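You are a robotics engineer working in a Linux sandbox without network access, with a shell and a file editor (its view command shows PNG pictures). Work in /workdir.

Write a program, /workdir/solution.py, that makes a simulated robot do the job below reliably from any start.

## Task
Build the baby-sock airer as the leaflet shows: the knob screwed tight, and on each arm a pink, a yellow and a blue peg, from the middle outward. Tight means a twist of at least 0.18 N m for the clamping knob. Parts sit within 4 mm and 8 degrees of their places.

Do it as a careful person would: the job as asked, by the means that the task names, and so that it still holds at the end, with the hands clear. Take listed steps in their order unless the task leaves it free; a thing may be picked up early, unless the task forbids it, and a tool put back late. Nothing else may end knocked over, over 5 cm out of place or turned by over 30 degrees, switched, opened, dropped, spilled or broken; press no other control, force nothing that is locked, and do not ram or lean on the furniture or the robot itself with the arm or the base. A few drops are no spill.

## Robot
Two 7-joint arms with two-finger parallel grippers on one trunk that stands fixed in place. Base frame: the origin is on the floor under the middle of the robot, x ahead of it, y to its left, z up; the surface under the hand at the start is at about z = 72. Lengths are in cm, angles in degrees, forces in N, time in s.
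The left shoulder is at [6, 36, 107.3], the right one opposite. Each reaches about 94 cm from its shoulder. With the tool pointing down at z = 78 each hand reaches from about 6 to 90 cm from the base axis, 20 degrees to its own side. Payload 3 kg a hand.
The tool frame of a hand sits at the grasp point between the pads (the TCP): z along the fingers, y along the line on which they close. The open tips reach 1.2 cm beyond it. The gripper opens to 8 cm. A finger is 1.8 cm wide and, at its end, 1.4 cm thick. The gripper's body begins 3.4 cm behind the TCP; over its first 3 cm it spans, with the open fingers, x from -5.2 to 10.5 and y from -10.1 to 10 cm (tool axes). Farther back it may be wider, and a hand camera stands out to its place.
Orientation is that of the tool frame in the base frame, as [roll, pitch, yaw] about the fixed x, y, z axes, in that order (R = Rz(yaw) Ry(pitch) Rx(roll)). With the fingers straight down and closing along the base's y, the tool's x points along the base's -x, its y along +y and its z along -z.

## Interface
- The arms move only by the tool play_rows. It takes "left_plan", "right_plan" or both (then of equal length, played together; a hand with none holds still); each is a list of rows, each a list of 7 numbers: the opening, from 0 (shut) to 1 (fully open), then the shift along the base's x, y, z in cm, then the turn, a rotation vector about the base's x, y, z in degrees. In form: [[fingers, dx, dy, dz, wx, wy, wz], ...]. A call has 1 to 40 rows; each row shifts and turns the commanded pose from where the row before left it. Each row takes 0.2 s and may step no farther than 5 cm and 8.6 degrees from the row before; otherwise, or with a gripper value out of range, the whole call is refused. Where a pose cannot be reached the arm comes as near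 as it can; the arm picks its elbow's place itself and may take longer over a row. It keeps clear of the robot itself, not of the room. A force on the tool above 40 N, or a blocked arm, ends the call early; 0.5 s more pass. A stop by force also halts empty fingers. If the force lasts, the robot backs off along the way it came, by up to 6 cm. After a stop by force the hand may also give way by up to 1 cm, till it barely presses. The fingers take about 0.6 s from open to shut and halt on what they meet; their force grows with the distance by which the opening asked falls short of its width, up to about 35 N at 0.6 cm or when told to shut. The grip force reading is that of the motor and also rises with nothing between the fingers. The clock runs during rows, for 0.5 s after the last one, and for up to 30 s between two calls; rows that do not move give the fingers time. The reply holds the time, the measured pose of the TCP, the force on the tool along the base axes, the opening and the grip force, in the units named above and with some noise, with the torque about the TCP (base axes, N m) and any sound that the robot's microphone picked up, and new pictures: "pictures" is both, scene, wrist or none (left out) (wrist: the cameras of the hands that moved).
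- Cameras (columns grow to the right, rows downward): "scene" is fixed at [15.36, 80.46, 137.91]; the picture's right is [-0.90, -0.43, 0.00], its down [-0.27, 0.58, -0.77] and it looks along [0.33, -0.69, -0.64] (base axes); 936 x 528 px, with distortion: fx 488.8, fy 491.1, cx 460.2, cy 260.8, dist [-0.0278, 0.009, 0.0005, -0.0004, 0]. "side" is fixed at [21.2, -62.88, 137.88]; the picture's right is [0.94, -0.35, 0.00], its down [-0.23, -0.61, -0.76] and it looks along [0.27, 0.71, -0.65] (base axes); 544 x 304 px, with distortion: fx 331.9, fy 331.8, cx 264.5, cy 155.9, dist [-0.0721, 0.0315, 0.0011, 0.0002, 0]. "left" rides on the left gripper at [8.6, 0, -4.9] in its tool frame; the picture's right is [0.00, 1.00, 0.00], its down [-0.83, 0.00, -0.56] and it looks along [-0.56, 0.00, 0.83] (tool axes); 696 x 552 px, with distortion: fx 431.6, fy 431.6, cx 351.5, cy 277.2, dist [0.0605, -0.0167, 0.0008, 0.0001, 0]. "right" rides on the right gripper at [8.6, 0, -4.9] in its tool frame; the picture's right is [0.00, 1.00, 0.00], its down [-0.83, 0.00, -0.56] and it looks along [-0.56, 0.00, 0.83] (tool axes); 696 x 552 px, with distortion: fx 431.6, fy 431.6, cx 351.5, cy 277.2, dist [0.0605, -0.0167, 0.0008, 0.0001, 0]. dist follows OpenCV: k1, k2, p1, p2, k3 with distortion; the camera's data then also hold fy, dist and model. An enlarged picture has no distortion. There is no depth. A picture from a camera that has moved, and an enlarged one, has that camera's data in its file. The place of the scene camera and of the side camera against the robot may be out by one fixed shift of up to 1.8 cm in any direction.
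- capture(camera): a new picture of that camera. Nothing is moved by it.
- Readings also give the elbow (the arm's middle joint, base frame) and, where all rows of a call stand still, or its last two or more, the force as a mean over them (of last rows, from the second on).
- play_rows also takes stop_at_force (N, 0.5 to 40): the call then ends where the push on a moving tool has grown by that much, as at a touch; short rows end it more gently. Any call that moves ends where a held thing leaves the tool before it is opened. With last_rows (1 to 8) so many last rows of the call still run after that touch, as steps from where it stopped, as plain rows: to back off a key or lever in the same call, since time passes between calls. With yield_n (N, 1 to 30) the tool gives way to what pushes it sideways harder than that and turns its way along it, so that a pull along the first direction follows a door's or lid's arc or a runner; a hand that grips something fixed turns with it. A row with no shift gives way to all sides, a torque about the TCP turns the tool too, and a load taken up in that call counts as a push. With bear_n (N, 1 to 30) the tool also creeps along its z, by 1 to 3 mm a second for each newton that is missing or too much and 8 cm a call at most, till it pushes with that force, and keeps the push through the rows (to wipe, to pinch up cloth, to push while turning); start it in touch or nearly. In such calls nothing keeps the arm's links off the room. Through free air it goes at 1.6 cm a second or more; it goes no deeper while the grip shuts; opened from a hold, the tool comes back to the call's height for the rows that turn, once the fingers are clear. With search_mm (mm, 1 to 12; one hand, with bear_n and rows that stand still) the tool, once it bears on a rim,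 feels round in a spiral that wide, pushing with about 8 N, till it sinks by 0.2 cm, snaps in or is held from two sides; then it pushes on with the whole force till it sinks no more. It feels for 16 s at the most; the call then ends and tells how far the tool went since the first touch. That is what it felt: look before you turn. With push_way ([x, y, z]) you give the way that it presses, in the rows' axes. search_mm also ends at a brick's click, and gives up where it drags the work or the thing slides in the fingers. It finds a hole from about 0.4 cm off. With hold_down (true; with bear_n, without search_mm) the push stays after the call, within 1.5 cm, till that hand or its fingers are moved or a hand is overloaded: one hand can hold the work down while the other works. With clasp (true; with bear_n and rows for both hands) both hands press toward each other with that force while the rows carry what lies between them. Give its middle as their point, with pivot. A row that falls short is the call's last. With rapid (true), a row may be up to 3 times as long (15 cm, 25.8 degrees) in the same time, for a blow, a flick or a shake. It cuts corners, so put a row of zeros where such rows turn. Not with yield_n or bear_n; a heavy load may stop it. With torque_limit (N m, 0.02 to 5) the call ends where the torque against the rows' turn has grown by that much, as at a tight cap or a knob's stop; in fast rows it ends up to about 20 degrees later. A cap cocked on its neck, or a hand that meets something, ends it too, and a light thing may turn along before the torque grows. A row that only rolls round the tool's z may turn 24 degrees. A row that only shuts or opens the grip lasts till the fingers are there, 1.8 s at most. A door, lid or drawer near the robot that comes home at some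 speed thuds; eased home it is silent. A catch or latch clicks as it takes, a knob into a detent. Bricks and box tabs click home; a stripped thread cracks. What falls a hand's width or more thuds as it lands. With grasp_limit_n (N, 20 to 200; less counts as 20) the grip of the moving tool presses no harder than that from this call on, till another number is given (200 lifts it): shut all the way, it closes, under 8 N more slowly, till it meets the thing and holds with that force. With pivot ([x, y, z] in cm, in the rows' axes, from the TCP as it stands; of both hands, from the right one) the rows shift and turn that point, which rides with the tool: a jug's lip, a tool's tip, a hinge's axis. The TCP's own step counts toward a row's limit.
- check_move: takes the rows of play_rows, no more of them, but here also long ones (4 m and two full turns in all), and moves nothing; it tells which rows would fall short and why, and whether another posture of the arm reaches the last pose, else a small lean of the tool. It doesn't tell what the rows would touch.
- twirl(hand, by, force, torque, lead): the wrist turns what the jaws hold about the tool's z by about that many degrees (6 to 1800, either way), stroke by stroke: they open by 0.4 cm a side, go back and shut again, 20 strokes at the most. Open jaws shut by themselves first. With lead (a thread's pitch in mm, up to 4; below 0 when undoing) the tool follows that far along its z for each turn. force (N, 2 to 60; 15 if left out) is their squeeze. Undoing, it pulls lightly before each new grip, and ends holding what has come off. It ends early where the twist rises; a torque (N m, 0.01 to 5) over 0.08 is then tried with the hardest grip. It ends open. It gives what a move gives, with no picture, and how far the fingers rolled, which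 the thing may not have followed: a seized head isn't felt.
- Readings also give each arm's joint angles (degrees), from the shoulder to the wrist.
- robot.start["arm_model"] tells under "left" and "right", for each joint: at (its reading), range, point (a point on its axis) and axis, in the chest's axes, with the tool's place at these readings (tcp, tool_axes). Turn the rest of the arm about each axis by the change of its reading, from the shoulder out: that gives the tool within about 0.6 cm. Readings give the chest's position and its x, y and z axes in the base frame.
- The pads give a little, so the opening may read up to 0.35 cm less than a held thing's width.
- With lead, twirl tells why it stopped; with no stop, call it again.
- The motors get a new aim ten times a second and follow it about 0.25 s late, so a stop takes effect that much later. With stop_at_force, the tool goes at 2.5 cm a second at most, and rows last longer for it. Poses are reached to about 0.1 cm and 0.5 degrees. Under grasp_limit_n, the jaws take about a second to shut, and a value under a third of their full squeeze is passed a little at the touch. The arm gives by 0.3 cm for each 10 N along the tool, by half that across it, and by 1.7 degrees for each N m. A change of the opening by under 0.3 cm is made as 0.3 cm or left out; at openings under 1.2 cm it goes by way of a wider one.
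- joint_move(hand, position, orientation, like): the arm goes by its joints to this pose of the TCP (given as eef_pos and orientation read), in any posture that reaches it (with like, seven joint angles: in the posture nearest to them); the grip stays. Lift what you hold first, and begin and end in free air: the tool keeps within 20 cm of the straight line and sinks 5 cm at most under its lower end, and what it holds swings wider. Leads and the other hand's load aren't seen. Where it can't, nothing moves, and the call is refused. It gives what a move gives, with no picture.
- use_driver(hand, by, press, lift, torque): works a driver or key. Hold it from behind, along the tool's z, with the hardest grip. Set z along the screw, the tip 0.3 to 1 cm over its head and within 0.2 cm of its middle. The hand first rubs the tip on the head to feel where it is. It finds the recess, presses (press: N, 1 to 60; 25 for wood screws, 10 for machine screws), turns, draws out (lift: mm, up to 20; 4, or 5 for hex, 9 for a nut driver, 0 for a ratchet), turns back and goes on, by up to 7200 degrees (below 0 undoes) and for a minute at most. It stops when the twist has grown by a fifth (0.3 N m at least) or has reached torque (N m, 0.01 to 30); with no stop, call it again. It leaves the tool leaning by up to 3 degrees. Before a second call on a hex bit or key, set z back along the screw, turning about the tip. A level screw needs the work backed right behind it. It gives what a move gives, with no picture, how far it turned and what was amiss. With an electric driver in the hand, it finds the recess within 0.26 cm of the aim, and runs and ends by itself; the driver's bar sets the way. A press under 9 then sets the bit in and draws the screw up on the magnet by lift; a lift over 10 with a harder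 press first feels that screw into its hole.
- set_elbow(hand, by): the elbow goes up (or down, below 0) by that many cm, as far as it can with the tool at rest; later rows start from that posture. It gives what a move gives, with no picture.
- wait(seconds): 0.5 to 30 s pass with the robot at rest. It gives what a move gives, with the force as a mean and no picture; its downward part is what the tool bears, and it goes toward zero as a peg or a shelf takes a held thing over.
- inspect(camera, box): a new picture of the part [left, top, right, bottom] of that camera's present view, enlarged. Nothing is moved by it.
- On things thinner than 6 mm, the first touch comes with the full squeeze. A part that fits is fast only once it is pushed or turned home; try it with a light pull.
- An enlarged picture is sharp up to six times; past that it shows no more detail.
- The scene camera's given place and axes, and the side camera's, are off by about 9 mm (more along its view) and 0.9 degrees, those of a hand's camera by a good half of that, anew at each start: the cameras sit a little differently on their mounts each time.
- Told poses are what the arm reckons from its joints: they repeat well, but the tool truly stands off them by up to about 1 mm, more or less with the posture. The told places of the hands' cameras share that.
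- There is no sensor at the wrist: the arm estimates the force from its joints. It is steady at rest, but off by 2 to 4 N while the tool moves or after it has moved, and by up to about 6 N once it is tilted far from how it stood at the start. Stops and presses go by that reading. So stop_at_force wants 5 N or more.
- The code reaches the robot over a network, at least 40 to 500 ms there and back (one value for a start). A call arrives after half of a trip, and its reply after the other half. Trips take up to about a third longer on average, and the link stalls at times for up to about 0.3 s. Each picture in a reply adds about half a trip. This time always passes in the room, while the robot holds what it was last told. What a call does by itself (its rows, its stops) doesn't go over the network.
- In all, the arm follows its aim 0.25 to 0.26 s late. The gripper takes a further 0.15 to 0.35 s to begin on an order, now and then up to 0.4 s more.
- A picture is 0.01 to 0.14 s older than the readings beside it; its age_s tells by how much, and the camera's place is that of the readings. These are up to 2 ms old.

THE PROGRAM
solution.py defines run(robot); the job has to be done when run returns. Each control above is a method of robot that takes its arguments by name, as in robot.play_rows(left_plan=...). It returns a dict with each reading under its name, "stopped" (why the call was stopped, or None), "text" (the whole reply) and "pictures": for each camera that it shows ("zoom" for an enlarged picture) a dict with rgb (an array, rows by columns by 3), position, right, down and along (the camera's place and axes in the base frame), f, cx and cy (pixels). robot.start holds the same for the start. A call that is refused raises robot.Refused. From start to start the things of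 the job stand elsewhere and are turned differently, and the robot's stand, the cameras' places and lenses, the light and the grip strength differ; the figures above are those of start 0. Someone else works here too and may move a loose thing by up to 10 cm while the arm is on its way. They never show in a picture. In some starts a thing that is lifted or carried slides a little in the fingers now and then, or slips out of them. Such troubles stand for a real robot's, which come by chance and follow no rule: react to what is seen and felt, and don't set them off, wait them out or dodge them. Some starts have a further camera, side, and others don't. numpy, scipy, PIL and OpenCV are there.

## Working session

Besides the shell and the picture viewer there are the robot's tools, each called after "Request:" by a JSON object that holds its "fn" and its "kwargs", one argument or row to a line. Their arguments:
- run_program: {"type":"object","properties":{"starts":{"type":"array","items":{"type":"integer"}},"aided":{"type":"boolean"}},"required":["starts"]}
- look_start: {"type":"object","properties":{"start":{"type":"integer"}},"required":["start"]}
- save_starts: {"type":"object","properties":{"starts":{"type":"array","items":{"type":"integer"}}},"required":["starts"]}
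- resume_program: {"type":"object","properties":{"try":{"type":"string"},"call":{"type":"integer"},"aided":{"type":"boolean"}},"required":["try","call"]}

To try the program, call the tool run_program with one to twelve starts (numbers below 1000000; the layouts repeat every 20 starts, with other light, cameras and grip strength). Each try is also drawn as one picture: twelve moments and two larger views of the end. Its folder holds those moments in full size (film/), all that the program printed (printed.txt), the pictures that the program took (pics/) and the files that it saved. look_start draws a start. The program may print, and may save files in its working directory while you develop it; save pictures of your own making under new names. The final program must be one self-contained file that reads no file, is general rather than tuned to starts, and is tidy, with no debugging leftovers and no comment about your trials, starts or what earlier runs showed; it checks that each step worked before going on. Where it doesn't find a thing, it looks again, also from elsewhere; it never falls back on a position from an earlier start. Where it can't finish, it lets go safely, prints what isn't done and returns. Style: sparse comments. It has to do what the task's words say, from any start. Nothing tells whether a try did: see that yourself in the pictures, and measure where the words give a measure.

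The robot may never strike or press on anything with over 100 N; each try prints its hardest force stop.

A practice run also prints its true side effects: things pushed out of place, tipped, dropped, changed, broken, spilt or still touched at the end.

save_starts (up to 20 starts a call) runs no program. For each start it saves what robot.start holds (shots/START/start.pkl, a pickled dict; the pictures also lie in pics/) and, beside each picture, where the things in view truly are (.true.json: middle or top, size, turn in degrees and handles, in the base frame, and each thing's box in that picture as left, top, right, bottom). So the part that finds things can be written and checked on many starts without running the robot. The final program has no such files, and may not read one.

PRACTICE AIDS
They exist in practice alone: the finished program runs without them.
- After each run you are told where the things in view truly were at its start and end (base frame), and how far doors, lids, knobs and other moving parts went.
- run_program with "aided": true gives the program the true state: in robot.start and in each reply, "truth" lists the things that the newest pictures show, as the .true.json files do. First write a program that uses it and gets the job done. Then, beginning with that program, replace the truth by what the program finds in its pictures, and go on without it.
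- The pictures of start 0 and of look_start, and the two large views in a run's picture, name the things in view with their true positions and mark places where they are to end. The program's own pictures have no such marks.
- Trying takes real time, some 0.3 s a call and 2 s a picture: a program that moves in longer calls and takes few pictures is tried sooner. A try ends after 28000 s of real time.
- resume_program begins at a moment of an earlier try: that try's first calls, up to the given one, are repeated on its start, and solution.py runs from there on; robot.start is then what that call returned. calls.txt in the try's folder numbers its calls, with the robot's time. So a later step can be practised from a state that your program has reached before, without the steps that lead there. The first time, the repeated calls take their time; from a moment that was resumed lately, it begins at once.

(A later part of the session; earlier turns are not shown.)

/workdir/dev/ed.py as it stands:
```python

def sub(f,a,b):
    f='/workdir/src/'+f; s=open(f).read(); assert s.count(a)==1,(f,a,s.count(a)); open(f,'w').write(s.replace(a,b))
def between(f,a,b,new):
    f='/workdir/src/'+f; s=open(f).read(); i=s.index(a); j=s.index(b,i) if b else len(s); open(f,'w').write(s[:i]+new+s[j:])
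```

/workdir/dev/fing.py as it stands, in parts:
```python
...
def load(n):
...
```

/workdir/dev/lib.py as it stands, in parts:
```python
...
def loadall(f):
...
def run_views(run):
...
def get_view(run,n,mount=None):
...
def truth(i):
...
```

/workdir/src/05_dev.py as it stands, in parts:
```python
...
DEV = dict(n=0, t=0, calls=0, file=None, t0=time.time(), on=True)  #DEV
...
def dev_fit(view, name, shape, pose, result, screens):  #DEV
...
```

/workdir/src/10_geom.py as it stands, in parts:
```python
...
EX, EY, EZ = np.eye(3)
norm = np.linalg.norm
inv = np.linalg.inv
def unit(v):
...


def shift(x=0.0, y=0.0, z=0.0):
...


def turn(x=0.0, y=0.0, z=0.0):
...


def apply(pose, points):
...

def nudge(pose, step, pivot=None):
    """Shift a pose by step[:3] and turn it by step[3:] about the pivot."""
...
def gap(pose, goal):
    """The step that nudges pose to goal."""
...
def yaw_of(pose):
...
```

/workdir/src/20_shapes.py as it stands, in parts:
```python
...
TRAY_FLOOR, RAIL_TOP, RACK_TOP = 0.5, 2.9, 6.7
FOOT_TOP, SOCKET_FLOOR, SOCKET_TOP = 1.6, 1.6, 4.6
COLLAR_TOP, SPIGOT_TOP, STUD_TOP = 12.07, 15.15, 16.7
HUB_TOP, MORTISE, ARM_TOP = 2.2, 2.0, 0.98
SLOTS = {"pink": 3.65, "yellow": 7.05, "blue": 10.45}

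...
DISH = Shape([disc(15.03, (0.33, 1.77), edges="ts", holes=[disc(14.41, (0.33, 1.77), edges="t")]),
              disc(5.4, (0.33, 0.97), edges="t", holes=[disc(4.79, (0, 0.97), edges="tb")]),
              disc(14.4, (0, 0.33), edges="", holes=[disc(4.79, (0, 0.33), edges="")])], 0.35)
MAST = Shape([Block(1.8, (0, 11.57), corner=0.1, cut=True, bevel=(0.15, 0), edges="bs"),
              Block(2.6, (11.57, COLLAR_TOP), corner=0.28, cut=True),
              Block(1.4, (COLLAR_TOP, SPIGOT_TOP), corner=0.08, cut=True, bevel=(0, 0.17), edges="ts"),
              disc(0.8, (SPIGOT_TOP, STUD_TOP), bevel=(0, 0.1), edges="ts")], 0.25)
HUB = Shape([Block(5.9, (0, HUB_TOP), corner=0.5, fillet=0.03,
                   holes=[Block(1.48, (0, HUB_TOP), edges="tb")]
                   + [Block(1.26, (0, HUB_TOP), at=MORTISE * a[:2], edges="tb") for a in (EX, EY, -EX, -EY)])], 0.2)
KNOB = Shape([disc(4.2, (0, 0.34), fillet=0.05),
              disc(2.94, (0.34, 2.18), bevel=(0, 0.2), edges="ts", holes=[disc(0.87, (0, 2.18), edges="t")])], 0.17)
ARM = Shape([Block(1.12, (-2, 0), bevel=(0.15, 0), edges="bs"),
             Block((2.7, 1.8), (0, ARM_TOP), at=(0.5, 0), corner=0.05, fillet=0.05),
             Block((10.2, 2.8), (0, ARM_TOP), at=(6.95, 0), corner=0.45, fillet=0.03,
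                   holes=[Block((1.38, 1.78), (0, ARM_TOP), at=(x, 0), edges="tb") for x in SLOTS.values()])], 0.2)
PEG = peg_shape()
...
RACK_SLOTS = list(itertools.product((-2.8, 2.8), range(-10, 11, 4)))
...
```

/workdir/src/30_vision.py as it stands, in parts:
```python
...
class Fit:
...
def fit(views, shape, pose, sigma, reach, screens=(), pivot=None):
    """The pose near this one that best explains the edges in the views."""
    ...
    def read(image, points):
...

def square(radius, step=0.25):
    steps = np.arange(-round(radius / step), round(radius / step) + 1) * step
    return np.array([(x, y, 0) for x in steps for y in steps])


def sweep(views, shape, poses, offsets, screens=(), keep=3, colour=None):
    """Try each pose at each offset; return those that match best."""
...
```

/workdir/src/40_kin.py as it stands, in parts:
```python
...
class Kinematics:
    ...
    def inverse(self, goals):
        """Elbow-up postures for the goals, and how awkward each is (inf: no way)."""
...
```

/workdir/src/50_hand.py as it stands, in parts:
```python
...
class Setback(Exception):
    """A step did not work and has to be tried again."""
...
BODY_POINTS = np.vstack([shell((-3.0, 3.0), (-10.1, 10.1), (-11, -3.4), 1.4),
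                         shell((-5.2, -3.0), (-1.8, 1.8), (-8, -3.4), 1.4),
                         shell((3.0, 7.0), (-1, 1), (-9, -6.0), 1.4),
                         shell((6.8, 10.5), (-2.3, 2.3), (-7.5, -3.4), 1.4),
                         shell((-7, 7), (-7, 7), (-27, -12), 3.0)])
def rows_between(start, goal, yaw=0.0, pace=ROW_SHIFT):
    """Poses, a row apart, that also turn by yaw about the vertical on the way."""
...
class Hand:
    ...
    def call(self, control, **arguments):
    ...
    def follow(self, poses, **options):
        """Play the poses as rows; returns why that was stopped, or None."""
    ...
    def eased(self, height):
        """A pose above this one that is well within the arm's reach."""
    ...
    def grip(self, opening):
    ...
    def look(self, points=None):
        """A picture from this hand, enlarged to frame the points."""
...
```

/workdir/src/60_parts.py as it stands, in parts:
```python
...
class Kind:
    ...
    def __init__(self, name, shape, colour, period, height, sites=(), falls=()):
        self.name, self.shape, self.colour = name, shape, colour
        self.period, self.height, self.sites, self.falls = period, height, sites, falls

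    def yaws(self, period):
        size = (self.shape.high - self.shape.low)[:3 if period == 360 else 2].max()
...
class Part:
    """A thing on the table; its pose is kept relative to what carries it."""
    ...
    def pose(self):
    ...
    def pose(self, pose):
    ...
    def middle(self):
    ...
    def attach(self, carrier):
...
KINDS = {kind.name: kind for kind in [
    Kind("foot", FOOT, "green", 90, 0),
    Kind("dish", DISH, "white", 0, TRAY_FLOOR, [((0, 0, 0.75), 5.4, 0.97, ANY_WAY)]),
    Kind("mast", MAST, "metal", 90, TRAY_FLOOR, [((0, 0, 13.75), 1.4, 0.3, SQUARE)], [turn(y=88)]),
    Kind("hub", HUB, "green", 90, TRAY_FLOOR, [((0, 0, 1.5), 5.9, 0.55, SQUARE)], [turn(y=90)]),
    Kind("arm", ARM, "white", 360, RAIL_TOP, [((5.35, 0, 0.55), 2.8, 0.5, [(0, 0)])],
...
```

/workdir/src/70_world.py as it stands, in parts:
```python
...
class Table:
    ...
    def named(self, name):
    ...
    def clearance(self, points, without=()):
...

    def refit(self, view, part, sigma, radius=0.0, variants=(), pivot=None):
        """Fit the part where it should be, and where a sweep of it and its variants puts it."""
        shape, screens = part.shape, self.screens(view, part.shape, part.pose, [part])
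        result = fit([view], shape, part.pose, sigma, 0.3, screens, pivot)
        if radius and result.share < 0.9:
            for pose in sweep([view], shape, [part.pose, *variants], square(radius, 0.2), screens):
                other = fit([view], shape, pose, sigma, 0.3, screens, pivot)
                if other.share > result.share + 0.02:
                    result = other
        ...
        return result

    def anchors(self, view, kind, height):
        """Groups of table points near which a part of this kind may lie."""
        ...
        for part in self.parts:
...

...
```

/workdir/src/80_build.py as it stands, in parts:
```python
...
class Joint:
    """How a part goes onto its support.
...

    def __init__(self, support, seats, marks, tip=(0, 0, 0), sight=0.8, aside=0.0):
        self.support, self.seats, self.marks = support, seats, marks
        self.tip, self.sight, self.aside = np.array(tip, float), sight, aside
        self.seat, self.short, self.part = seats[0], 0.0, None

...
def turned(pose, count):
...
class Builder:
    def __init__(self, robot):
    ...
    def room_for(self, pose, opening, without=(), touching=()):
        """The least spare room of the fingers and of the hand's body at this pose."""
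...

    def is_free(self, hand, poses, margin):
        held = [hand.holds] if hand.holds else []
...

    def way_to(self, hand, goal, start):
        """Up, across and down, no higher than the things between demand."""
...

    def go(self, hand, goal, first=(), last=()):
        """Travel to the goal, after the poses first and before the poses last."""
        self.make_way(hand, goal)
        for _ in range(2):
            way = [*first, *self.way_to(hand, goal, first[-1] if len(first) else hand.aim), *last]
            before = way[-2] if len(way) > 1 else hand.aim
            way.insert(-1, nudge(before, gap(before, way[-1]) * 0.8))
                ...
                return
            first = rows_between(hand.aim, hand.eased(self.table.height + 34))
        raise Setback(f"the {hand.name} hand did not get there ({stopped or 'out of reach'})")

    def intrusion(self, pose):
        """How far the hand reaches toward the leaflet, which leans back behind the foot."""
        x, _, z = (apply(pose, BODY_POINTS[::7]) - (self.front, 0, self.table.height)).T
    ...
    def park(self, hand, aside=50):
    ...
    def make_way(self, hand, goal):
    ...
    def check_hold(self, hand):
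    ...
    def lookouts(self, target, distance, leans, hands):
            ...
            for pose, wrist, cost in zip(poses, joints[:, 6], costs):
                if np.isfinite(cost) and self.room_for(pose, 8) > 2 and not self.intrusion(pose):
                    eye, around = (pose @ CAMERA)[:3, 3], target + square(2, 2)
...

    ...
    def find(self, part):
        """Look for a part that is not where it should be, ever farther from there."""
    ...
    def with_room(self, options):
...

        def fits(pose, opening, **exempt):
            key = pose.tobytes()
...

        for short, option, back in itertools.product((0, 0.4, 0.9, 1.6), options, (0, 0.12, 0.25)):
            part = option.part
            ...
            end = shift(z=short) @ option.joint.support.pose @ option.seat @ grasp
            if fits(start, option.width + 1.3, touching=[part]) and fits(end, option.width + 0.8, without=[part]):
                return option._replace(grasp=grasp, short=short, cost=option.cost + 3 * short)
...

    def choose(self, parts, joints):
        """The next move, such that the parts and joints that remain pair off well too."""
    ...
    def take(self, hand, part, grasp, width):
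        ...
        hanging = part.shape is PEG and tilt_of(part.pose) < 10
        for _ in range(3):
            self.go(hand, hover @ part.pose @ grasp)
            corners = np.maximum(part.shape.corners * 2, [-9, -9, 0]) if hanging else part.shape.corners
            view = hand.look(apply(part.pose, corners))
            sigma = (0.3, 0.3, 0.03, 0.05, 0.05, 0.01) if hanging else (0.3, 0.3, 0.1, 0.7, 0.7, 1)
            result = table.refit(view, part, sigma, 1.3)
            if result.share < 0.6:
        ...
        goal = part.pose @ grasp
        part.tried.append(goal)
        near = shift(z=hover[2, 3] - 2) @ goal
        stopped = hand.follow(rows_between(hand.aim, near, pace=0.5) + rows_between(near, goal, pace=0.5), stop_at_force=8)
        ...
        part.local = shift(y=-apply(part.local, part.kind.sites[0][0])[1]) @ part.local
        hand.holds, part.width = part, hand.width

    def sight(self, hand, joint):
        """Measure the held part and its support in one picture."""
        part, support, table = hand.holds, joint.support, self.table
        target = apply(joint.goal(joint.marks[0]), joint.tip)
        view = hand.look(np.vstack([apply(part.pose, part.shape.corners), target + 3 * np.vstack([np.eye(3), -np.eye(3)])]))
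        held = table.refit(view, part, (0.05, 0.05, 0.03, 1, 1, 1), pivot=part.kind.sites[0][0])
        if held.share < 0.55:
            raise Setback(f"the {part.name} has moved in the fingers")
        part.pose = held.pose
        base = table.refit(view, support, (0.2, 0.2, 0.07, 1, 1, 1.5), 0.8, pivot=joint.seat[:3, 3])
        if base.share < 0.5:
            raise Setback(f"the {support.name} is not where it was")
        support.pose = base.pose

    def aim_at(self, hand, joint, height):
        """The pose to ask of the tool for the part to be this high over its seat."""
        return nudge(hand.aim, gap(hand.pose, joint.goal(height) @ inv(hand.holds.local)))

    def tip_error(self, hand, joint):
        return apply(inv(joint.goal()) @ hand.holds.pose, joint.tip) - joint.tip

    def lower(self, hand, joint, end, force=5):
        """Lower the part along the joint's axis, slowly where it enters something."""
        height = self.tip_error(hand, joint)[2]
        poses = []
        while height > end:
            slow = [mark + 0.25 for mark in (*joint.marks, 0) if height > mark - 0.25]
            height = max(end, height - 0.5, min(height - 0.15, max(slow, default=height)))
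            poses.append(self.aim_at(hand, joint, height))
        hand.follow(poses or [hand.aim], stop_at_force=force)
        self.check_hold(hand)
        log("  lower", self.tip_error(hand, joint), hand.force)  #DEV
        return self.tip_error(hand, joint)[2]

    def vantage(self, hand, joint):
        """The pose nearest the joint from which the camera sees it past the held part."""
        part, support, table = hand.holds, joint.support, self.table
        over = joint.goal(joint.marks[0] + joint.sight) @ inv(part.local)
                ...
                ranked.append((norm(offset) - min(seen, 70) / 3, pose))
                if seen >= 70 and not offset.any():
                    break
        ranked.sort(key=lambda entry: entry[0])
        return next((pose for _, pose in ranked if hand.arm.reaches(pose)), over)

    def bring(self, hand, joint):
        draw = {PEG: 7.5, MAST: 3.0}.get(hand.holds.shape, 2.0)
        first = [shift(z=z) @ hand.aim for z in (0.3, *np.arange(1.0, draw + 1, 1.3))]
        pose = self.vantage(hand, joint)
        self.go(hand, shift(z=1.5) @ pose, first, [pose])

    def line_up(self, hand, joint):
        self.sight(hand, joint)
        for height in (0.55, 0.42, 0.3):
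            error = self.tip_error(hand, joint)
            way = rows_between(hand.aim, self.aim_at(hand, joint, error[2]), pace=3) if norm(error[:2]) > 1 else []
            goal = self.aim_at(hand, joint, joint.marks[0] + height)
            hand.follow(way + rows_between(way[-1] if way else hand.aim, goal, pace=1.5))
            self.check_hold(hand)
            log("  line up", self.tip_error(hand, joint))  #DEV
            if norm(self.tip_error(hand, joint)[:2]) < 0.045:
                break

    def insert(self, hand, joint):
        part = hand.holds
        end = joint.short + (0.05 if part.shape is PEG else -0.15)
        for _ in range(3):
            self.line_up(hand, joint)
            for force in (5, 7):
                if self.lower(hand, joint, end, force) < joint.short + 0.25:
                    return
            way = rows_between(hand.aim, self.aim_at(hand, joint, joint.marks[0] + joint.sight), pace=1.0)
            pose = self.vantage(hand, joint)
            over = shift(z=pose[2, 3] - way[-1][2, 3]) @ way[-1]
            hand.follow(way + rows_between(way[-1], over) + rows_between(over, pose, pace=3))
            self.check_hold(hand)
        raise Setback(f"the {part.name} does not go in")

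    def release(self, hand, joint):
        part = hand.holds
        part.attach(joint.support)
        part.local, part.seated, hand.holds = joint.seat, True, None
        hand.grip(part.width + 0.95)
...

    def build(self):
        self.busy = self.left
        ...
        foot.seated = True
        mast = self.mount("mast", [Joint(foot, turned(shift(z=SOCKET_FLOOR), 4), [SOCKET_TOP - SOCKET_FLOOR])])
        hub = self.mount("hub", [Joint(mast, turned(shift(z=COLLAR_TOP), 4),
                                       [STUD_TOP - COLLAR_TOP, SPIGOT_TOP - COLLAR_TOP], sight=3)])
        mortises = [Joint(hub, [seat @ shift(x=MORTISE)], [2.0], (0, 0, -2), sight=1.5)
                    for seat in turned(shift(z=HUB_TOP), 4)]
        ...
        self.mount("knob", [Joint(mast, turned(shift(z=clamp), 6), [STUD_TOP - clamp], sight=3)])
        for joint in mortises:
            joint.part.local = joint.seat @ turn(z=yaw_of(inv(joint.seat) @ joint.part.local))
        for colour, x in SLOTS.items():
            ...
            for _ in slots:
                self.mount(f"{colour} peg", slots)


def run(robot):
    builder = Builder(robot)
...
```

View /tmp/m.png

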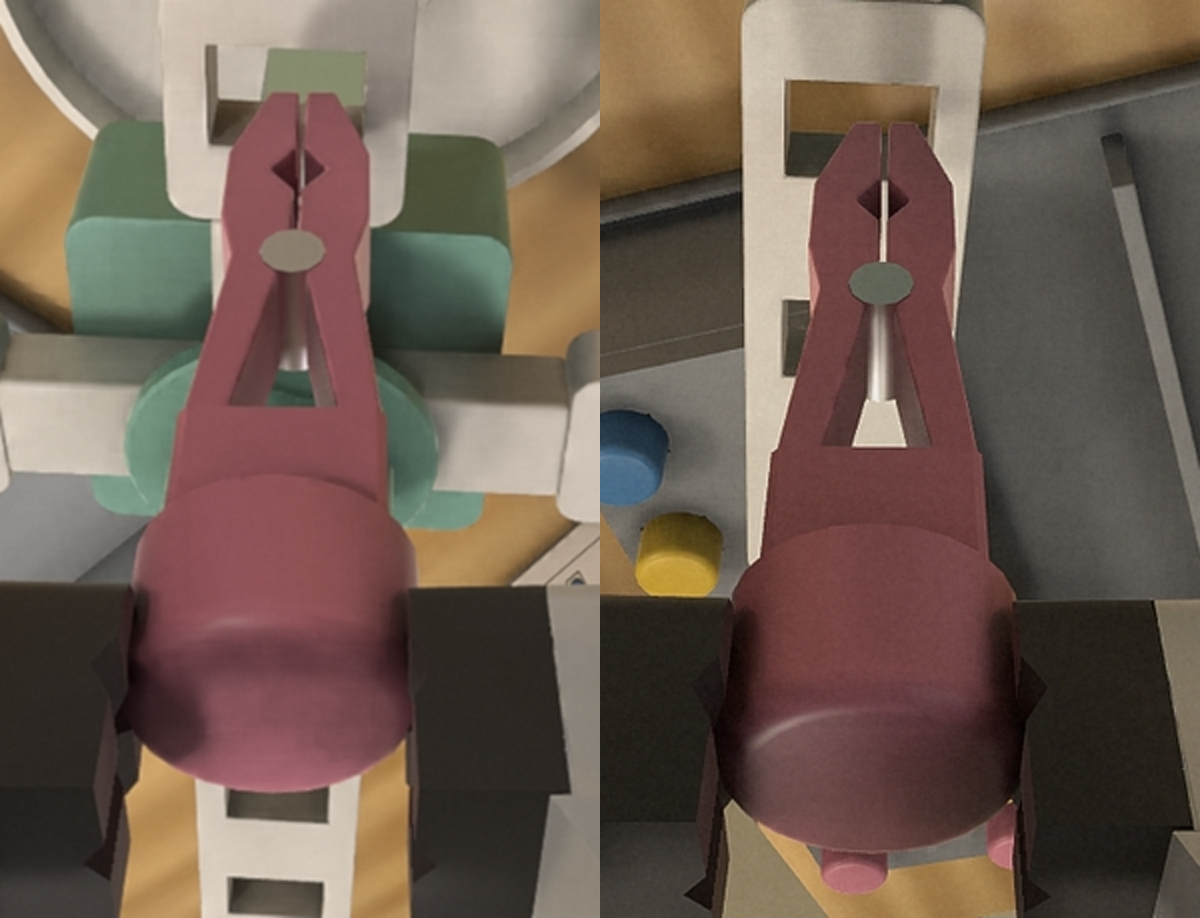

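```bash
cd /workdir; grep -h 'play_ l 1 .* w [12]\.[0-9]* ' runs/009_start*/log.txt | cut -c1-100 | head -20; python3 - <<'E'
exec(open('/workdir/dev/lib.py').read())
ims=[]
for run,n in (('009_start2',127),('009_start2',131),('009_start0',126),('009_start0',130),('009_start18',159)):
    v=get_view(run,n); print(run,n,{k:v for k,v in run_views(run)[n]['pic'].items() if k not in('right','down','along')})
    for f in loadall(f'/workdir/runs/{run}/fits.pkl'):
        if f['n']==n and f['shape']=='PEG':
            best=None
            ray=unit(apply(f['pose'],(0,0,0))-v.pose[:3,3])
            for t in (-0.4,0,0.4,0.8):
                r=fit([v],PEG,shift(*ray*t)@f['pose'],(0.5,0.5,0.5,3,3,1) if n not in (126,127) else (0.5,0.5,0.5,.1,.1,.1),0.3,[(globals()[s],p) for s,p in f['screens']],pivot=(0,0,0.7))
                print(t,round(r.share,2),gap(f['pose'],r.pose), (inv(v.tool)@r.pose)[:3,3])
E
```

```text
[26 60]     . play_ l 1 [32.96 31.57 86.72] F [1.3 0.4 0.7] w 1.37 q [ 33 -12 -27 164  -2  48  11]  
[29 64]     . play_ l 1 [47.08  9.11 91.24] F [ 0.6  0.4 -0.8] w 1.37 q [ 47  15 -16 122   9  65   6
[30 64]     . play_ l 1 [47.14  8.95 91.21] F [ 1.   1.  -1.1] w 1.37 q [ 48  16 -16 121   9  66   6
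[31 65]     . play_ l 1 [47.2   9.05 91.  ] F [ 1.2  0.7 -0.4] w 1.37 q [ 47  16 -16 122  10  65   5
[33 70]     . play_ l 1 [47.12  9.01 87.82] F [ 0.5  0.3 -0.3] w 2.37 q [ 47  19 -15 122  10  62   4
[53 100]     . play_ l 1 [ 50.11 -11.54  76.  ] F [0.1 0.2 0.7] w 2.74 q [53 48 -8 93 19 50 30]  
[56 107]     . play_ l 1 [44.39  2.25 91.56] F [ 0.5  0.2 -0.8] w 2.74 q [ 47  10  -3 131 -15  46 -5
[64 120]     . play_ l 1 [ 49.76 -17.64  76.08] F [ 0.4 -0.5  0.7] w 2.74 q [54 55 -6 80 17 55 35]  
[67 125]     . play_ l 1 [49.44 15.74 91.76] F [-0.7 -0.3  0.1] w 2.74 q [ 47   3 -24 141  22  37  7
[68 126]     . play_ l 1 [49.35 15.8  91.62] F [ 0.  -0.8 -0.1] w 2.74 q [ 46   3 -24 141  22  37  7
[69 127]     . play_ l 1 [49.53 15.86 91.42] F [ 0.3 -0.7  0. ] w 2.74 q [ 46   4 -24 141  21  37  7
[106 192]     . play_ l 1 [51.15 32.17 74.52] F [-0.3 -0.6  0.3] w 2.85 q [ 26  29 -15 141  32  13 -
[110 198]     . play_ l 1 [47.06  9.23 92.76] F [-1.  -0.2  1.5] w 2.85 q [ 52   3 -19 139   2  38 -
[111 199]     . play_ l 1 [46.92  9.17 92.66] F [-0.2  0.   1.2] w 2.85 q [ 52   3 -18 139   0  38 -
[128 384]     . play_ l 1 [ 32.78 -17.44  80.22] F [-0.4 -0.8  0.8] w 2.04 q [ 41  35  22 115 -23  3
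[131 389]     . play_ l 1 [44.81  4.06 96.8 ] F [0.5 0.  1.4] w 2.04 q [ 16   0  24 135   0  44 -73]
[132 390]     . play_ l 1 [44.97  4.   96.67] F [ 0.  -0.2  0.6] w 2.04 q [ 16   1  24 134  -1  45 -
[133 391]     . play_ l 1 [44.84  4.06 96.43] F [0.2 0.2 0.6] w 2.04 q [ 16   1  24 135  -1  44 -73]
[138 399]     . play_ l 1 [44.96  4.01 96.67] F [-0.4 -1.1  0.8] w 2.04 q [ 16   1  24 134   0  45 -
[146 413]     . play_ l 1 [ 38.41 -17.89  80.2 ] F [-2.2 -1.2  0.7] w 2.04 q [ 40  39  20 108 -21  3
009_start2 127 {'position': array([ 32.41, -20.79,  89.13]), 'f': 1066.7, 'cx': 400.1, 'cy': 119.1, 'age_s': 0.013}
-0.4 1.0 [-0.009 -0.057 -0.151 -0.    -0.     0.   ] [0.376 0.041 5.667]
0 1.0 [-0.014 -0.098 -0.192 -0.    -0.001  0.   ] [0.334 0.037 5.708]
0.4 1.0 [-0.025 -0.163 -0.255  0.     0.001 -0.   ] [0.269 0.029 5.771]
0.8 1.0 [-0.03  -0.249 -0.336  0.    -0.     0.   ] [0.184 0.029 5.853]
009_start2 131 {'position': array([ 37.39,   8.75, 101.75]), 'f': 732.1, 'cx': 374.2, 'cy': 154.3, 'age_s': 0.03}
-0.4 0.85 [-0.112  0.187  0.189 -0.937 -0.477  0.123] [0.401 0.039 1.392]
0 0.9 [ 0.107 -0.164 -0.205  0.53   0.405 -0.178] [-0.004  0.007  1.794]
0.4 0.9 [ 0.109 -0.167 -0.207  0.54   0.417 -0.16 ] [-0.007  0.008  1.796]
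0.8 0.9 [ 0.113 -0.172 -0.212  0.564  0.432 -0.156] [-0.014  0.007  1.801]
009_start0 126 {'position': array([33.3 , -8.8 , 89.16]), 'f': 1005.3, 'cx': 366.3, 'cy': 87.0, 'age_s': 0.033}
-0.4 1.0 [ 0.006  0.05   0.057  0.001 -0.001  0.   ] [-0.126 -0.003  5.487]
0 1.0 [ 0.005  0.045  0.051  0.    -0.001  0.   ] [-0.131 -0.003  5.493]
0.4 1.0 [ 0.004  0.036  0.042  0.    -0.001 -0.   ] [-0.14  -0.004  5.502]
0.8 0.83 [-0.096 -0.473 -0.433 -0.001 -0.001 -0.   ] [-0.657 -0.073  5.973]
009_start0 130 {'position': array([ 48.01,  11.99, 102.09]), 'f': 655.1, 'cx': 350.1, 'cy': 141.1, 'age_s': 0.037}
-0.4 0.89 [ 0.009  0.026  0.024 -0.084  0.028 -0.108] [-0.06   0.001  1.482]
0 0.88 [ 0.008  0.021  0.021 -0.065  0.027 -0.053] [-0.065  0.001  1.485]
0.4 0.88 [ 0.006  0.018  0.018 -0.048  0.022 -0.042] [-0.068  0.002  1.488]
0.8 0.88 [ 0.005  0.014  0.015 -0.027  0.013 -0.073] [-0.072  0.001  1.491]
009_start18 159 {'position': array([ 44.02,  33.37, 102.51]), 'f': 642.4, 'cx': 343.0, 'cy': 156.0, 'age_s': 0.039}
-0.4 0.95 [-0.044  0.031  0.049 -0.153 -0.21   0.047] [0.035 0.003 1.485]
0 0.95 [-0.042  0.029  0.047 -0.145 -0.198  0.047] [0.032 0.003 1.487]
0.4 0.95 [-0.037  0.027  0.042 -0.131 -0.172  0.071] [0.027 0.004 1.492]
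0.8 0.95 [-0.035  0.025  0.039 -0.12  -0.156  0.073] [0.023 0.004 1.494]
```

```bash
cd /workdir; cat /tmp/t.py; cp /tmp/t.py dev/dry.py; cat dev/replay.py; cat runs/009_start0/printed.txt | tail -5; ls runs/009_start0
```

```text
import sys; sys.argv=['x','006_start18']
exec(open('/workdir/dev/replay.py').read())
log=lambda *a: print(*a) if 'fit' not in a[0] else 0
b.survey=lambda:0
def take(h,p,g,w):
    t0=time.time(); w_=b.way_to(h,shift(z=4)@p.pose@g,h.aim); h.aim=h.pose=p.pose@g; h.joints=h.arm.inverse(h.pose)[0][0]; p.attach(h); h.holds=p; h.width=w; h.opening=0; print('   way',len(w_),round(time.time()-t0,2),end='')
def bring(h,j):
    t0=time.time(); v=b.vantage(h,j); t1=time.time(); w_=b.way_to(h,shift(z=1.5)@v,shift(z=7)@h.aim); h.pose=h.aim=v; h.joints=h.arm.inverse(h.pose)[0][0]; print(' vantage',b.tip_error(h,j),round(t1-t0,2),'way',len(w_),round(max(p[2,3] for p in w_),1),round(time.time()-t1,2),round(time.time()-T0))
def release(h,j):
    p=h.holds; p.attach(j.support); p.local=j.seat; p.seated=True; h.holds=None
T0=time.time(); b.take=take; b.bring=bring; b.release=release; b.insert=b.screw=b.make_way=lambda *a:0
b.build()
exec(open('/workdir/dev/lib.py').read())
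verbose='-v' in sys.argv
for r in [a for a in sys.argv[1:] if a!='-v']:
    st=int(r.split('start')[1])
    class R: start=pickle.load(open(f'/workdir/shots/{st%20}/start.pkl','rb'))
    b=Builder(R); cnt={'left':0,'right':0}; t0=time.time()
    def look(self,points=None):
        if r.startswith('005'):
            d=pickle.load(open(f'runs/{r}/s{cnt[self.name]}{self.name[0]}.pkl','rb')); self.read(d['state']); view=View(d['pic'],self.mount)
        else:
            n=[n for n,d in run_views(r).items() if d['hand']==self.name][cnt[self.name]]; view=get_view(r,n,self.mount); self.width=view.width
        cnt[self.name]+=1; self.pose=view.told@inv(CAMERA)
        view.hand, view.width, view.fingers = self, self.width, self.fingers(); return view
    Hand.look=look; b.move_both=lambda g:0
    log=lambda *a: print(*a) if verbose or 'mast' in str(a[:3]) or 'rack' in str(a[:3]) else 0
    try: b.survey()
    except Setback as e: print(e)
    out=[]
    for s,p in truth(st):
        c=[q for q in b.table.parts if q.shape is s]
        if not c: out.append(shape_name(s)+' none'); continue
        q=min(c,key=lambda q:norm(q.middle-apply(p,s.middle))); e=norm(q.middle-apply(p,s.middle))
        dy=wrap(yaw_of(q.pose)-yaw_of(p),q.kind.period or 180) if s is not DISH else 0
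        if e>0.35 or abs(dy)>1.5: out.append(f'{shape_name(s)} {e:.2f} {dy:.1f}')
    print('==',r,round(time.time()-t0,1),'s',round(b.table.height,2),out)
Not finished: the yellow peg does not go in
real time 1376
calls.txt
film
film.png
fits.pkl
log.txt
pics
printed.txt
solution.py
views.pkl
```

```bash
cd /workdir; python3 - <<'E'
exec(open('dev/ed.py').read())
between('70_world.py','    def refit(','    def anchors(','''    def refit(self, view, part, sigma, offsets, variants=(), pivot=None):
        """Fit the part where it should be, and where a sweep of it and its variants puts it."""
        shape, screens = part.shape, self.screens(view, part.shape, part.pose, [part])
        result = fit([view], shape, part.pose, sigma, 0.3, screens, pivot)
        if result.share < 0.9:
            for pose in [result.pose] + sweep([view], shape, [part.pose, *variants], offsets, screens):
                other = fit([view], shape, pose, sigma, 0.3, screens, pivot)
                if other.share > result.share + 0.03:
                    result = other
        dev_fit(view, part.name, part.shape, part.pose, result, screens)  #DEV
        return result

''')
sub('30_vision.py','''def square(radius, step=0.25):
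    steps = np.arange(-round(radius / step), round(radius / step) + 1) * step
    return np.array([(x, y, 0) for x in steps for y in steps])
''','''def square(radius, step=0.25, heights=(0,)):
    steps = np.arange(-round(radius / step), round(radius / step) + 1) * step
    return np.array(list(itertools.product(steps, steps, heights)))
''')
sub('80_build.py','''    def is_free(self''','''    def headroom(self, pose, without=()):
        """The least spare room of the hand's body as it comes down to this pose."""
        points = (apply(pose, BODY_POINTS) + np.arange(1, 19)[:, None, None] * EZ).reshape(-1, 3)
        low = points[:, 2] <= max(self.table.height + 21, points[:, 2].min())
        return self.table.clearance(points[low], without)

    def is_free(self''')
sub('80_build.py','''self.room_for(pose, 8) > 2 and not self.intrusion(pose):''','''min(self.room_for(pose, 8), self.headroom(pose)) > 2 and not self.intrusion(pose):''')
between('80_build.py','        def fits(pose, opening, **exempt):','        for short, option, back','''        def fits(pose, opening, part, taking):
            key = pose.tobytes()
            if key not in rooms:
                rooms[key] = (self.room_for(pose, min(8, opening), [part] * (not taking), [part]) > 0.12
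                              and self.headroom(pose, [part]) > 1.1)
            return rooms[key]

''')
sub('80_build.py','fits(start, option.width + 1.3, touching=[part]) and fits(end, option.width + 0.8, without=[part])','fits(start, option.width + 1.3, part, True) and fits(end, option.width + 0.8, part, False)')
sub('80_build.py','''    def __init__(self, support, seats, marks, tip=(0, 0, 0), sight=0.8, aside=0.0):
        self.support, self.seats, self.marks = support, seats, marks
        self.tip, self.sight, self.aside = np.array(tip, float), sight, aside''','''    def __init__(self, support, seats, marks, tip=(0, 0, 0), sight=0.8):
        self.support, self.seats, self.marks = support, seats, marks
        self.tip, self.sight = np.array(tip, float), sight''')
sub('80_build.py','''    def go(self, hand, goal, first=(), last=()):
        """Travel to the goal, after the poses first and before the poses last."""
        self.make_way(hand, goal)
        for _ in range(2):
            way = [*first, *self.way_to(hand, goal, first[-1] if len(first) else hand.aim), *last]
''','''    def go(self, hand, goal, last=()):
        """Travel to the goal, and on through the poses last."""
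        self.make_way(hand, goal)
        first = []
        for _ in range(2):
            way = [*first, *self.way_to(hand, goal, first[-1] if first else hand.aim), *last]
''')
sub('80_build.py','''            first = rows_between(hand.aim, hand.eased(self.table.height + 34))
''','''            first = rows_between(hand.aim, hand.eased(self.table.height + 34))
            if stopped:
                hand.follow(first)
                break
''')
sub('80_build.py','''(0.3, 0.3, 0.03, 0.05, 0.05, 0.01) if hanging else (0.3, 0.3, 0.1, 0.7, 0.7, 1)
            result = table.refit(view, part, sigma, 1.3)''','''(0.3, 0.3, 0.15, 0.05, 0.05, 0.01) if hanging else (0.3, 0.3, 0.15, 0.7, 0.7, 1)
            result = table.refit(view, part, sigma, square(1.4, 0.2))''')
sub('80_build.py','''        for _ in range(3):
            self.go(hand, hover @ part.pose @ grasp)''','''        part.tried.append(part.pose @ grasp)
        for _ in range(3):
            self.go(hand, hover @ part.pose @ grasp)''')
sub('80_build.py','''        part.tried.append(goal)
''','')
between('80_build.py','        hand.holds, part.width = part, hand.width\n','    def aim_at(','''        hand.holds, part.width = part, hand.width
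        draw = 7.5 if hanging else 3.0 if part.shape is MAST else 2.4
        hand.follow([shift(z=z) @ hand.aim for z in (0.3, *np.arange(1.0, draw + 1, 1.3))])
        self.check_hold(hand)

    def check_grasp(self, hand, view):
        """Measure how the held part sits in the fingers; it may have slid between the pads."""
        part, axes = hand.holds, hand.pose[:3, :3]
        swung = [nudge(part.pose, np.r_[0, 0, 0, angle * axes[:, 1]], apply(hand.pose, 0.5 * EZ))
                 for angle in range(-30, 31, 3)]
        slid = square(1.5, 0.15)[:, [0, 2, 1]] @ axes.T
        held = self.table.refit(view, part, (0.12, 0.12, 0.15, 1.5, 1.5, 1.5), slid, swung, part.kind.sites[0][0])
        if held.share > part.kind.match:
            part.pose = held.pose
        return held.share > part.kind.match

    def check_support(self, view, joint):
        support, seat = joint.support, joint.seat[:3, 3]
        swung = [nudge(support.pose, np.r_[0, 0, 0, 0, 0, angle], apply(support.pose, seat)) for angle in (-3, 3)]
        base = self.table.refit(view, support, (0.2, 0.2, 0.12, 1, 1, 1.5), square(1, 0.2, (0, -0.2, 0.2)), swung, seat)
        if base.share > support.kind.match:
            support.pose = base.pose
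        return base.share > support.kind.match

    def sight(self, hand, joint):
        """Bring the held part to its joint, and measure it and its support in one picture."""
        part = hand.holds
        for pose in self.vantages(hand, joint)[:3]:
            self.go(hand, shift(z=1.5) @ pose, [pose])
            target = apply(joint.goal(joint.marks[0]), joint.tip)
            view = hand.look(np.vstack([apply(part.pose, part.shape.corners), target + square(2.5, 2.5)]))
            held = self.check_grasp(hand, view)
            if self.check_support(view, joint) and held:
                return
        if not held:
            raise Setback(f"the {part.name} has moved in the fingers")
        raise Setback(f"the {joint.support.name} is not where it was")

''')
between('80_build.py','    def vantage(','        part, support, table','''    def vantages(self, hand, joint):
        """Poses near the joint from which the camera sees it past the held part, the best first."""
''')
between('80_build.py','                if seen >= 70 and not offset.any():','    def build(','''        ranked.sort(key=lambda entry: entry[0])
        poses = [pose for _, pose in ranked]
        return list(itertools.compress(poses, np.isfinite(hand.arm.inverse(poses)[1]))) or [over]

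    def line_up(self, hand, joint):
        for height in (0.55, 0.42, 0.3):
            error = self.tip_error(hand, joint)
            way = rows_between(hand.aim, self.aim_at(hand, joint, error[2]), pace=3) if norm(error[:2]) > 1 else []
            goal = self.aim_at(hand, joint, joint.marks[0] + height)
            hand.follow(way + rows_between(way[-1] if way else hand.aim, goal, pace=1.5))
            self.check_hold(hand)
            log("  line up", self.tip_error(hand, joint))  #DEV
            if norm(self.tip_error(hand, joint)[:2]) < 0.07:
                break

    def insert(self, hand, joint):
        """Lower the held part until it is seated, or until its support guides it the rest of the way."""
        part = hand.holds
        rest = THREAD if part.shape is KNOB else joint.short
        end = rest + (0.05 if part.shape is PEG else -0.15)
        for _ in range(3):
            self.sight(hand, joint)
            self.line_up(hand, joint)
            for force in (5, 7):
                height = self.lower(hand, joint, end, force)
                if height < rest + 0.25 or (part.shape is PEG and height < 1.5):
                    return
            hand.follow(rows_between(hand.aim, self.aim_at(hand, joint, joint.marks[0] + joint.sight), pace=1.0))
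            self.check_hold(hand)
        raise Setback(f"the {part.name} does not go in")

    def let_go(self, hand, joint):
        part = hand.holds
        part.attach(joint.support)
        joint.part, hand.holds = part, None
        hand.grip(part.width + 0.95)

    def standoff(self, hand, joint):
        """How high the part stands over its seat in a new picture; None if it is not there."""
        part, top = joint.part, min(joint.marks[0], 4.7)
        part.local = joint.seat
        view = hand.look(np.vstack([apply(part.pose, part.shape.corners), joint.goal()[:3, 3] + square(3, 3)]))
        sigma, radius = (0.15, 0.15, 0.1, 3, 3, 3), 0.6
        if part.shape is PEG and self.check_support(view, joint):
            sigma, radius = (0.08, 0.08, 0.3, 2, 2, 1), 0.2
        sagging = [part.pose @ turn(y=a) for a in (2, 4, 6, -2) if part.shape is ARM]
        result = self.table.refit(view, part, sigma, square(radius, 0.2, np.arange(0, top, 0.2)), sagging, np.zeros(3))
        offset = gap(np.eye(4), inv(joint.goal()) @ result.pose)
        log("  seated", offset, round(result.share, 2))  #DEV
        if result.share < 0.55:
            return None
        part.pose = result.pose
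        return offset[2]

    def release(self, hand, joint):
        self.let_go(hand, joint)
        part, low = joint.part, hand.aim
        rise = 7 if part.shape in (DISH, MAST, HUB) else 4
        for attempt in range(4):
            hand.follow([shift(z=z) @ hand.aim for z in (0.6, 2, rise - 0.5, rise)])
            height = self.standoff(hand, joint)
            if height is None:
                part.attach(None)
                part.lost, joint.part = True, None
                raise Setback(f"the {part.name} is not in its place")
            if height < 0.35:
                part.seated = True
                return
            log("JIGGLE", attempt)  #DEV
            hand.follow(rows_between(hand.aim, low, pace=0.5), stop_at_force=6)
            hand.grip(0)
            circle = [shift(r * np.cos(a), r * np.sin(a), -0.15) @ hand.aim for r, a in zip(np.linspace(0.1, 0.5, 24), np.arange(24) * 0.8)]
            hand.follow(circle + [hand.aim])
            hand.grip(part.width + 0.95)
        raise Setback(f"the {part.name} does not settle")

    def screw(self, hand, joint):
        """Turn the knob down its stud until it clamps the arms."""
        part = hand.holds
        part.attach(joint.support)
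        joint.part, hand.holds = part, None
        for _ in range(4):
            reply = hand.call("twirl", hand=hand.name, by=1300, force=30, torque=TIGHT, lead=PITCH)
            hand.aim, hand.opening = hand.pose, hand.width
            height = self.standoff(hand, joint)
            if "torque asked" in (reply["stopped"] or "") and height is not None and height < 0.3:
                part.seated = True
                break
        hand.follow([shift(z=z) @ hand.aim for z in (0.6, 2, 4)])
        if not part.seated:
            raise Setback("the knob does not tighten")

    def mount(self, name, joints):
        log("=====", name)  #DEV
        for attempt in range(6):
            try:
                for part in self.table.parts:
                    if part.lost:
                        self.find(part)
                parts = [p for p in self.table.named(name) if not p.seated]
                _, hand, part, grasp, width, joint, _, _ = self.choose(parts, [j for j in joints if not j.part])
                self.busy = hand
                self.make_way(hand, joint.goal())
                self.take(hand, part, grasp, width)
                self.insert(hand, joint)
                (self.screw if part.shape is KNOB else self.release)(hand, joint)
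                return part
            except Setback as why:
                log("SETBACK", why)  #DEV
                if attempt == 5 or self.busy.holds or "cannot be found" in str(why) or "no hand" in str(why) or "does not" in str(why):
                    raise

''')
sub('80_build.py','''        mast = self.mount("mast", [Joint(foot, turned(shift(z=SOCKET_FLOOR), 4), [SOCKET_TOP - SOCKET_FLOOR])])
        hub = self.mount("hub", [Joint(mast, turned(shift(z=COLLAR_TOP), 4),
                                       [STUD_TOP - COLLAR_TOP, SPIGOT_TOP - COLLAR_TOP], sight=3)])
''','''        socket = Joint(foot, turned(shift(z=SOCKET_FLOOR), 4), [SOCKET_TOP - SOCKET_FLOOR])
        mast = self.mount("mast", [socket])
        spigot = Joint(mast, turned(shift(z=COLLAR_TOP), 4), [STUD_TOP - COLLAR_TOP, SPIGOT_TOP - COLLAR_TOP], sight=3)
        hub = self.mount("hub", [spigot])
''')
sub('80_build.py','''        for joint in mortises:
''','''        for joint in (socket, spigot, *mortises):
''')
sub('80_build.py','''                self.mount(f"{colour} peg", slots)
''','''                self.mount(f"{colour} peg", slots)
        for hand in self.hands:
            self.park(hand)
''')
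sub('20_shapes.py','SLOTS = {"pink"','THREAD, PITCH, TIGHT = 0.75, 1.25, 0.26  # cm, mm a turn, N m\nSLOTS = {"pink"')
sub('60_parts.py','''        self.period, self.height, self.sites, self.falls = period, height, sites, falls
''','''        self.period, self.height, self.sites, self.falls = period, height, sites, falls
        self.match = 0.55 if colour == "metal" else 0.66
''')
E
dev/make.sh
cat > dev/dry.py <<'E'
exec(open('/workdir/dev/lib.py').read())
def world(st):
    class R: start=pickle.load(open(f'/workdir/shots/{st%20}/start.pkl','rb'))
    b=Builder(R); t=b.table; T=truth(st)
    for n in ('foot','dish','mast','hub'):
        t.parts+=[Part(KINDS[n],p) for s,p in T if s is KINDS[n].shape]
    arms=[p for s,p in T if s is ARM]; pegs=np.array([p[:3,3] for s,p in T if s is PEG]); yaw=yaw_of(arms[0])
    loc=apply(turn(z=-yaw),pegs); al=apply(turn(z=-yaw),np.array([p[:3,3] for p in arms]))
    best=min(((sum(min(abs(y-c-s) for s in range(-10,11,4)) for y in loc[:,1])+sum(min(abs(y-c-s) for s in (-9,-3,3,9)) for y in al[:,1]),c) for c in loc[:,1].max()-np.arange(-10,11,4)))[1]
    rack=turn(z=yaw)@shift((loc[:,0].min()+loc[:,0].max())/2,best,72); t.rack=rack
    for y in (-9,-3,3,9): t.parts.append(Part(KINDS['arm'],turn(z=yaw)@shift(al[0,0],best+y,74.9)))
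    for i,s in enumerate(RACK_SLOTS): t.parts.append(Part(KINDS[list(SLOTS)[i%3]+' peg'],rack@shift(*s,RACK_TOP)@turn(z=90)))
    d,m,h=[t.named(n)[0].middle for n in ('dish','mast','hub')]
    t.parts.append(Part(KINDS['knob'],shift(*(t.named('mast')[0].pose@shift(18.4,-0.5))[:2,3],72.5)))
    for h in b.hands: h.wood=np.zeros(3)
    b.busy=b.left; b.front=t.named('foot')[0].middle[0]+15
    return b
if __name__=='__main__':
  for st in map(int,sys.argv[1:]):
    b=world(st); out=[]
    log=lambda *a: out.append(f'{a[1][:1]}{a[2][0].upper()}{a[3]:.0f}'+(f's{a[-1]}' if a[-1] else '')) if a[0]=='choose' else 0
    b.survey=lambda:0
    def take(h,p,g,w):
        h.aim=h.pose=p.pose@g; h.joints=h.arm.inverse(h.pose)[0][0]; p.attach(h); h.holds=p; h.width=w; h.opening=0
    def insert(h,j):
        h.pose=h.aim=j.goal(3)@inv(h.holds.local); h.joints=h.arm.inverse(h.pose)[0][0]
    def release(h,j):
        p=h.holds; p.attach(j.support); p.local=j.seat; p.seated=True; h.holds=None; j.part=p
    T0=time.time(); b.take=take; b.insert=insert; b.release=b.screw=release; b.make_way=b.park=b.inspect=lambda *a:0
    try: b.build()
    except Setback as e: out.append(str(e))
    print(st,round(time.time()-T0),' '.join(out),flush=True)
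E
(python3 dev/dry.py 0 1 2 3 4 5 6 7 8 9 > /tmp/a.txt 2>&1 & python3 dev/dry.py 10 11 12 13 14 15 16 17 18 19 > /tmp/b.txt 2>&1; wait); cat /tmp/a.txt /tmp/b.txt
```

```text
1630 solution.py
0 1 dL0 mL3 hL1 aL2 aL3 aR3 aR2 no hand can take the knob to its place
1 1 dL0 mL1 hL0 aR3 aR2 aR2 aR3 no hand can take the knob to its place
2 1 dL0 mL2 hL2 aR3 aR2 aR2 aR3 no hand can take the knob to its place
3 1 dL0 mL1 hL1 aL2 aL3 aR3 aR2 no hand can take the knob to its place
4 1 dL0 mL0 hL0 aR3 aR2 aR2 aR2 no hand can take the knob to its place
5 1 dL0 mL1 hL0 aL2 aL3 aR3 aR2 no hand can take the knob to its place
6 1 dL0 mL0 hL0 aR3 aR2 aR2 aR2 no hand can take the knob to its place
7 1 dL0 mL1 hL1 aL2 aL3 aR3 aR2 no hand can take the knob to its place
8 1 dL0 mL2 hL2 aL3 aR3 aR2 aR2 no hand can take the knob to its place
9 1 dL0 mL2 hL2 aL2 aR3 aR2 aR2 no hand can take the knob to its place
10 1 dL0 mL0 hL1 aR3 aR2 aR2 aR3 no hand can take the knob to its place
11 1 dL0 mL1 hL1 aL2 aL2 aR3 aR2 no hand can take the knob to its place
12 1 dL0 mL2 hL0 aL2 aL2 aR3 aR3 no hand can take the knob to its place
13 1 dL0 mL2 hL2 aL2 aL2 aL2 aL4 no hand can take the knob to its place
14 1 dL0 mL1 hL1 aL2 aL3 aR3 aR2 no hand can take the knob to its place
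15 1 dL0 mL0 hL0 aL2 aR3 aR2 aR3 no hand can take the knob to its place
16 1 dL0 mL2 hL1 aL2 aL2 aR3 aR3 no hand can take the knob to its place
17 1 dL0 mL1 hL0 aL2 aR3 aR2 aR2 no hand can take the knob to its place
18 1 dL0 mL0 hL0 aL2 aL2 aL2 aL4 no hand can take the knob to its place
19 1 dL0 mL2 hL3 aR3 aR2 aR2 aR2 no hand can take the knob to its place
```

```bash
cd /workdir; python3 - <<'E'
import sys; sys.argv=['x']
exec(open('dev/dry.py').read())
for st in (0,2,18):
    b=world(st); t=b.table
    print([(p.name,p.middle,round(yaw_of(p.pose))) for p in t.parts if p.name in('foot','dish','mast','hub','knob')])
E
grep -h "part knob\|part mast\|part dish\|part hub" runs/009*/log.txt
```

```text
[('foot', array([46.9,  9.1, 74.3]), -20), ('dish', array([46.3  , 44.   , 73.385]), -88), ('mast', array([32.8 , 31.6 , 80.85]), -88), ('hub', array([33.9, 49.4, 73.6]), 83), ('knob', array([32.942, 13.194, 73.59 ]), 0)]
[('foot', array([45.8, -2.9, 74.3]), 129), ('dish', array([46.3  , 36.5  , 73.385]), -84), ('mast', array([33.7 , 23.1 , 80.85]), -84), ('hub', array([32.3, 35.5, 73.6]), -84), ('knob', array([35.126,  4.749, 73.59 ]), 0)]
[('foot', array([55.4, 25.8, 74.3]), -34), ('dish', array([57.   , 55.1  , 73.385]), -92), ('mast', array([42.8 , 43.5 , 80.85]), -92), ('hub', array([42.8, 59.3, 73.6]), -3), ('knob', array([41.658, 25.129, 73.59 ]), 0)]
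[9 25] part dish [46.34 44.14 73.38] 0.0 0.1
[9 25] part hub [33.91 49.52 73.57] -6.8 0.0
[9 25] part knob [51.36 32.25 73.57] -1.2 0.9
[9 25] part mast [32.88 31.66 80.88] 3.4 0.6
[9 22] part dish [57.01 55.05 73.32] 0.0 0.1
[9 22] part hub [42.77 59.26 73.52] 86.7 0.1
[9 22] part knob [61.35 42.89 73.56] 0.7 0.6
[9 22] part mast [42.73 43.49 80.79] -3.4 0.3
[9 20] part dish [45.88 36.04 73.31] 0.1 0.2
[9 20] part hub [31.86 35.16 73.65] 95.6 0.1
[9 20] part knob [51.1  24.49 73.58] -0.3 0.6
[9 20] part mast [33.27 22.75 81.04] 5.4 0.3
```

```bash
cd /workdir; sed -i 's/shift(18.4,-0.5)/shift(0,18.4)/' dev/dry.py; cat > dev/dryall.sh <<'E'
cd /workdir; (python3 dev/dry.py 0 1 2 3 4 5 6 7 8 9 > /tmp/a.txt 2>&1 & python3 dev/dry.py 10 11 12 13 14 15 16 17 18 19 > /tmp/b.txt 2>&1; wait); cat /tmp/a.txt /tmp/b.txt
E
bash dev/dryall.sh
```

```text
0 6 dL0 mL3 hL1 aL2 aL3 aR3 aR2 kL2 pL1 pL1 pL3 pL3 yL1 yL2 yL2 yR2 bR1 bR1 bR1 bL3
1 6 dL0 mL1 hL0 aR3 aR2 aR2 aR3 kL2 pR2 pR0 pR1 pR3 yR1 yR0 yR1 yR2 bR0 bR0 bR1 bR2
2 7 dL0 mL2 hL2 aR3 aR2 aR2 aR3 kL2 pL2 pL3 pR4 pR4 yR1 yR3 yR3 yR6 bR0 bR2 bR2 bR4
3 6 dL0 mL1 hL1 aL2 aL3 aR3 aR2 kL2 pL2 pL1 pR2 pR4 yR1 yR1 yR1 yR2 bR0 bR1 bR2 bR2
4 6 dL0 mL0 hL0 aR3 aR2 aR2 aR2 kL2 pR2 pR0 pR0 pR0 yR0 yR0 yR1 yR1 bR0 bR0 bR2 bR2
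5 6 dL0 mL1 hL0 aL2 aL3 aR3 aR2 kL2 pL1 pL1 pR2 pR3 yR1 yR0 yR1 yR3 bR0 bR0 bR2 bR2
6 6 dL0 mL0 hL0 aR3 aR2 aR2 aR2 kL2 pL2 pL2 pR2 pR0 yR0 yR0 yR0 yR1 bR0 bR0 bR0 bR2
7 6 dL0 mL1 hL1 aL2 aL3 aR3 aR2 kL2 pL1 pL1 pR2 pR2 yR0 yR0 yR1 yR2 bR0 bR1 bR1 bR2
8 6 dL0 mL2 hL2 aL3 aR3 aR2 aR2 kL2 pL2 pL2 pR4 pR5 yR1 yR2 yR2 yR4 bR1 bR1 bR1 bR4
9 5 dL0 mL2 hL2 aL2 aR3 aR2 aR2 kL2 pL2 pL2 pR3 pR5 yR0 yR1 yR2 yR4 bR1 bR1 bR1 bL4
10 6 dL0 mL0 hL1 aR3 aR2 aR2 aR3 kL2 pR2 pR0 pR2 pR4 yR1 yR0 yR1 yR4 bR1 bR0 bR1 bR3
11 9 dL0 mL1 hL1 aL2 aL2 aR3 aR2 kL2 pL1 pL1 pR2 pR2 yR0 yR0 yR1 yR2 bR0 bR1 bR2 bR4
12 6 dL0 mL2 hL0 aL2 aL2 aR3 aR3 kL2 pL1 pL1 pR2 pR2 yR1 yR0 yR2 yR2 bR0 bR1 bL2 bL0
13 6 dL0 mL2 hL2 aL2 aL2 aL2 aL4 kL0 pL0 pL1 pL2 pL1 yL0 yL1 yL1 yL1 bL1 bL0 bL1 bL2
14 13 dL0 mL1 hL1 aL2 aL3 aR3 aR2 kL2 pL1 pR2 pR1 pR3 yR0 yR1 yR1 yR2 bR1 bR2 bR2 no hand can take the blue peg to its place
15 6 dL0 mL0 hL0 aL2 aR3 aR2 aR3 kL2 pL1 pL1 pR2 pR0 yR0 yR0 yR1 yR2 bR0 bR0 bL2 bL0
16 6 dL0 mL2 hL1 aL2 aL2 aR3 aR3 kL2 pL1 pL1 pR2 pL4 yL1 yL1 yL2 yL2 bL0 bL0 bL2 bL2
17 6 dL0 mL1 hL0 aL2 aR3 aR2 aR2 kL2 pL2 pL2 pR2 pR3 yR1 yR0 yR1 yR2 bR0 bR0 bR1 bR2
18 1 dL0 mL0 hL0 aL2 aL2 aL2 aL4 no hand can take the knob to its place
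19 5 dL0 mL2 hL3 aR3 aR2 aR2 aR2 kL2 pL2 pL2 pR2 pR4 yR2 yR2 yL3 yL5 bL1 bL2 bL3 bR4
```

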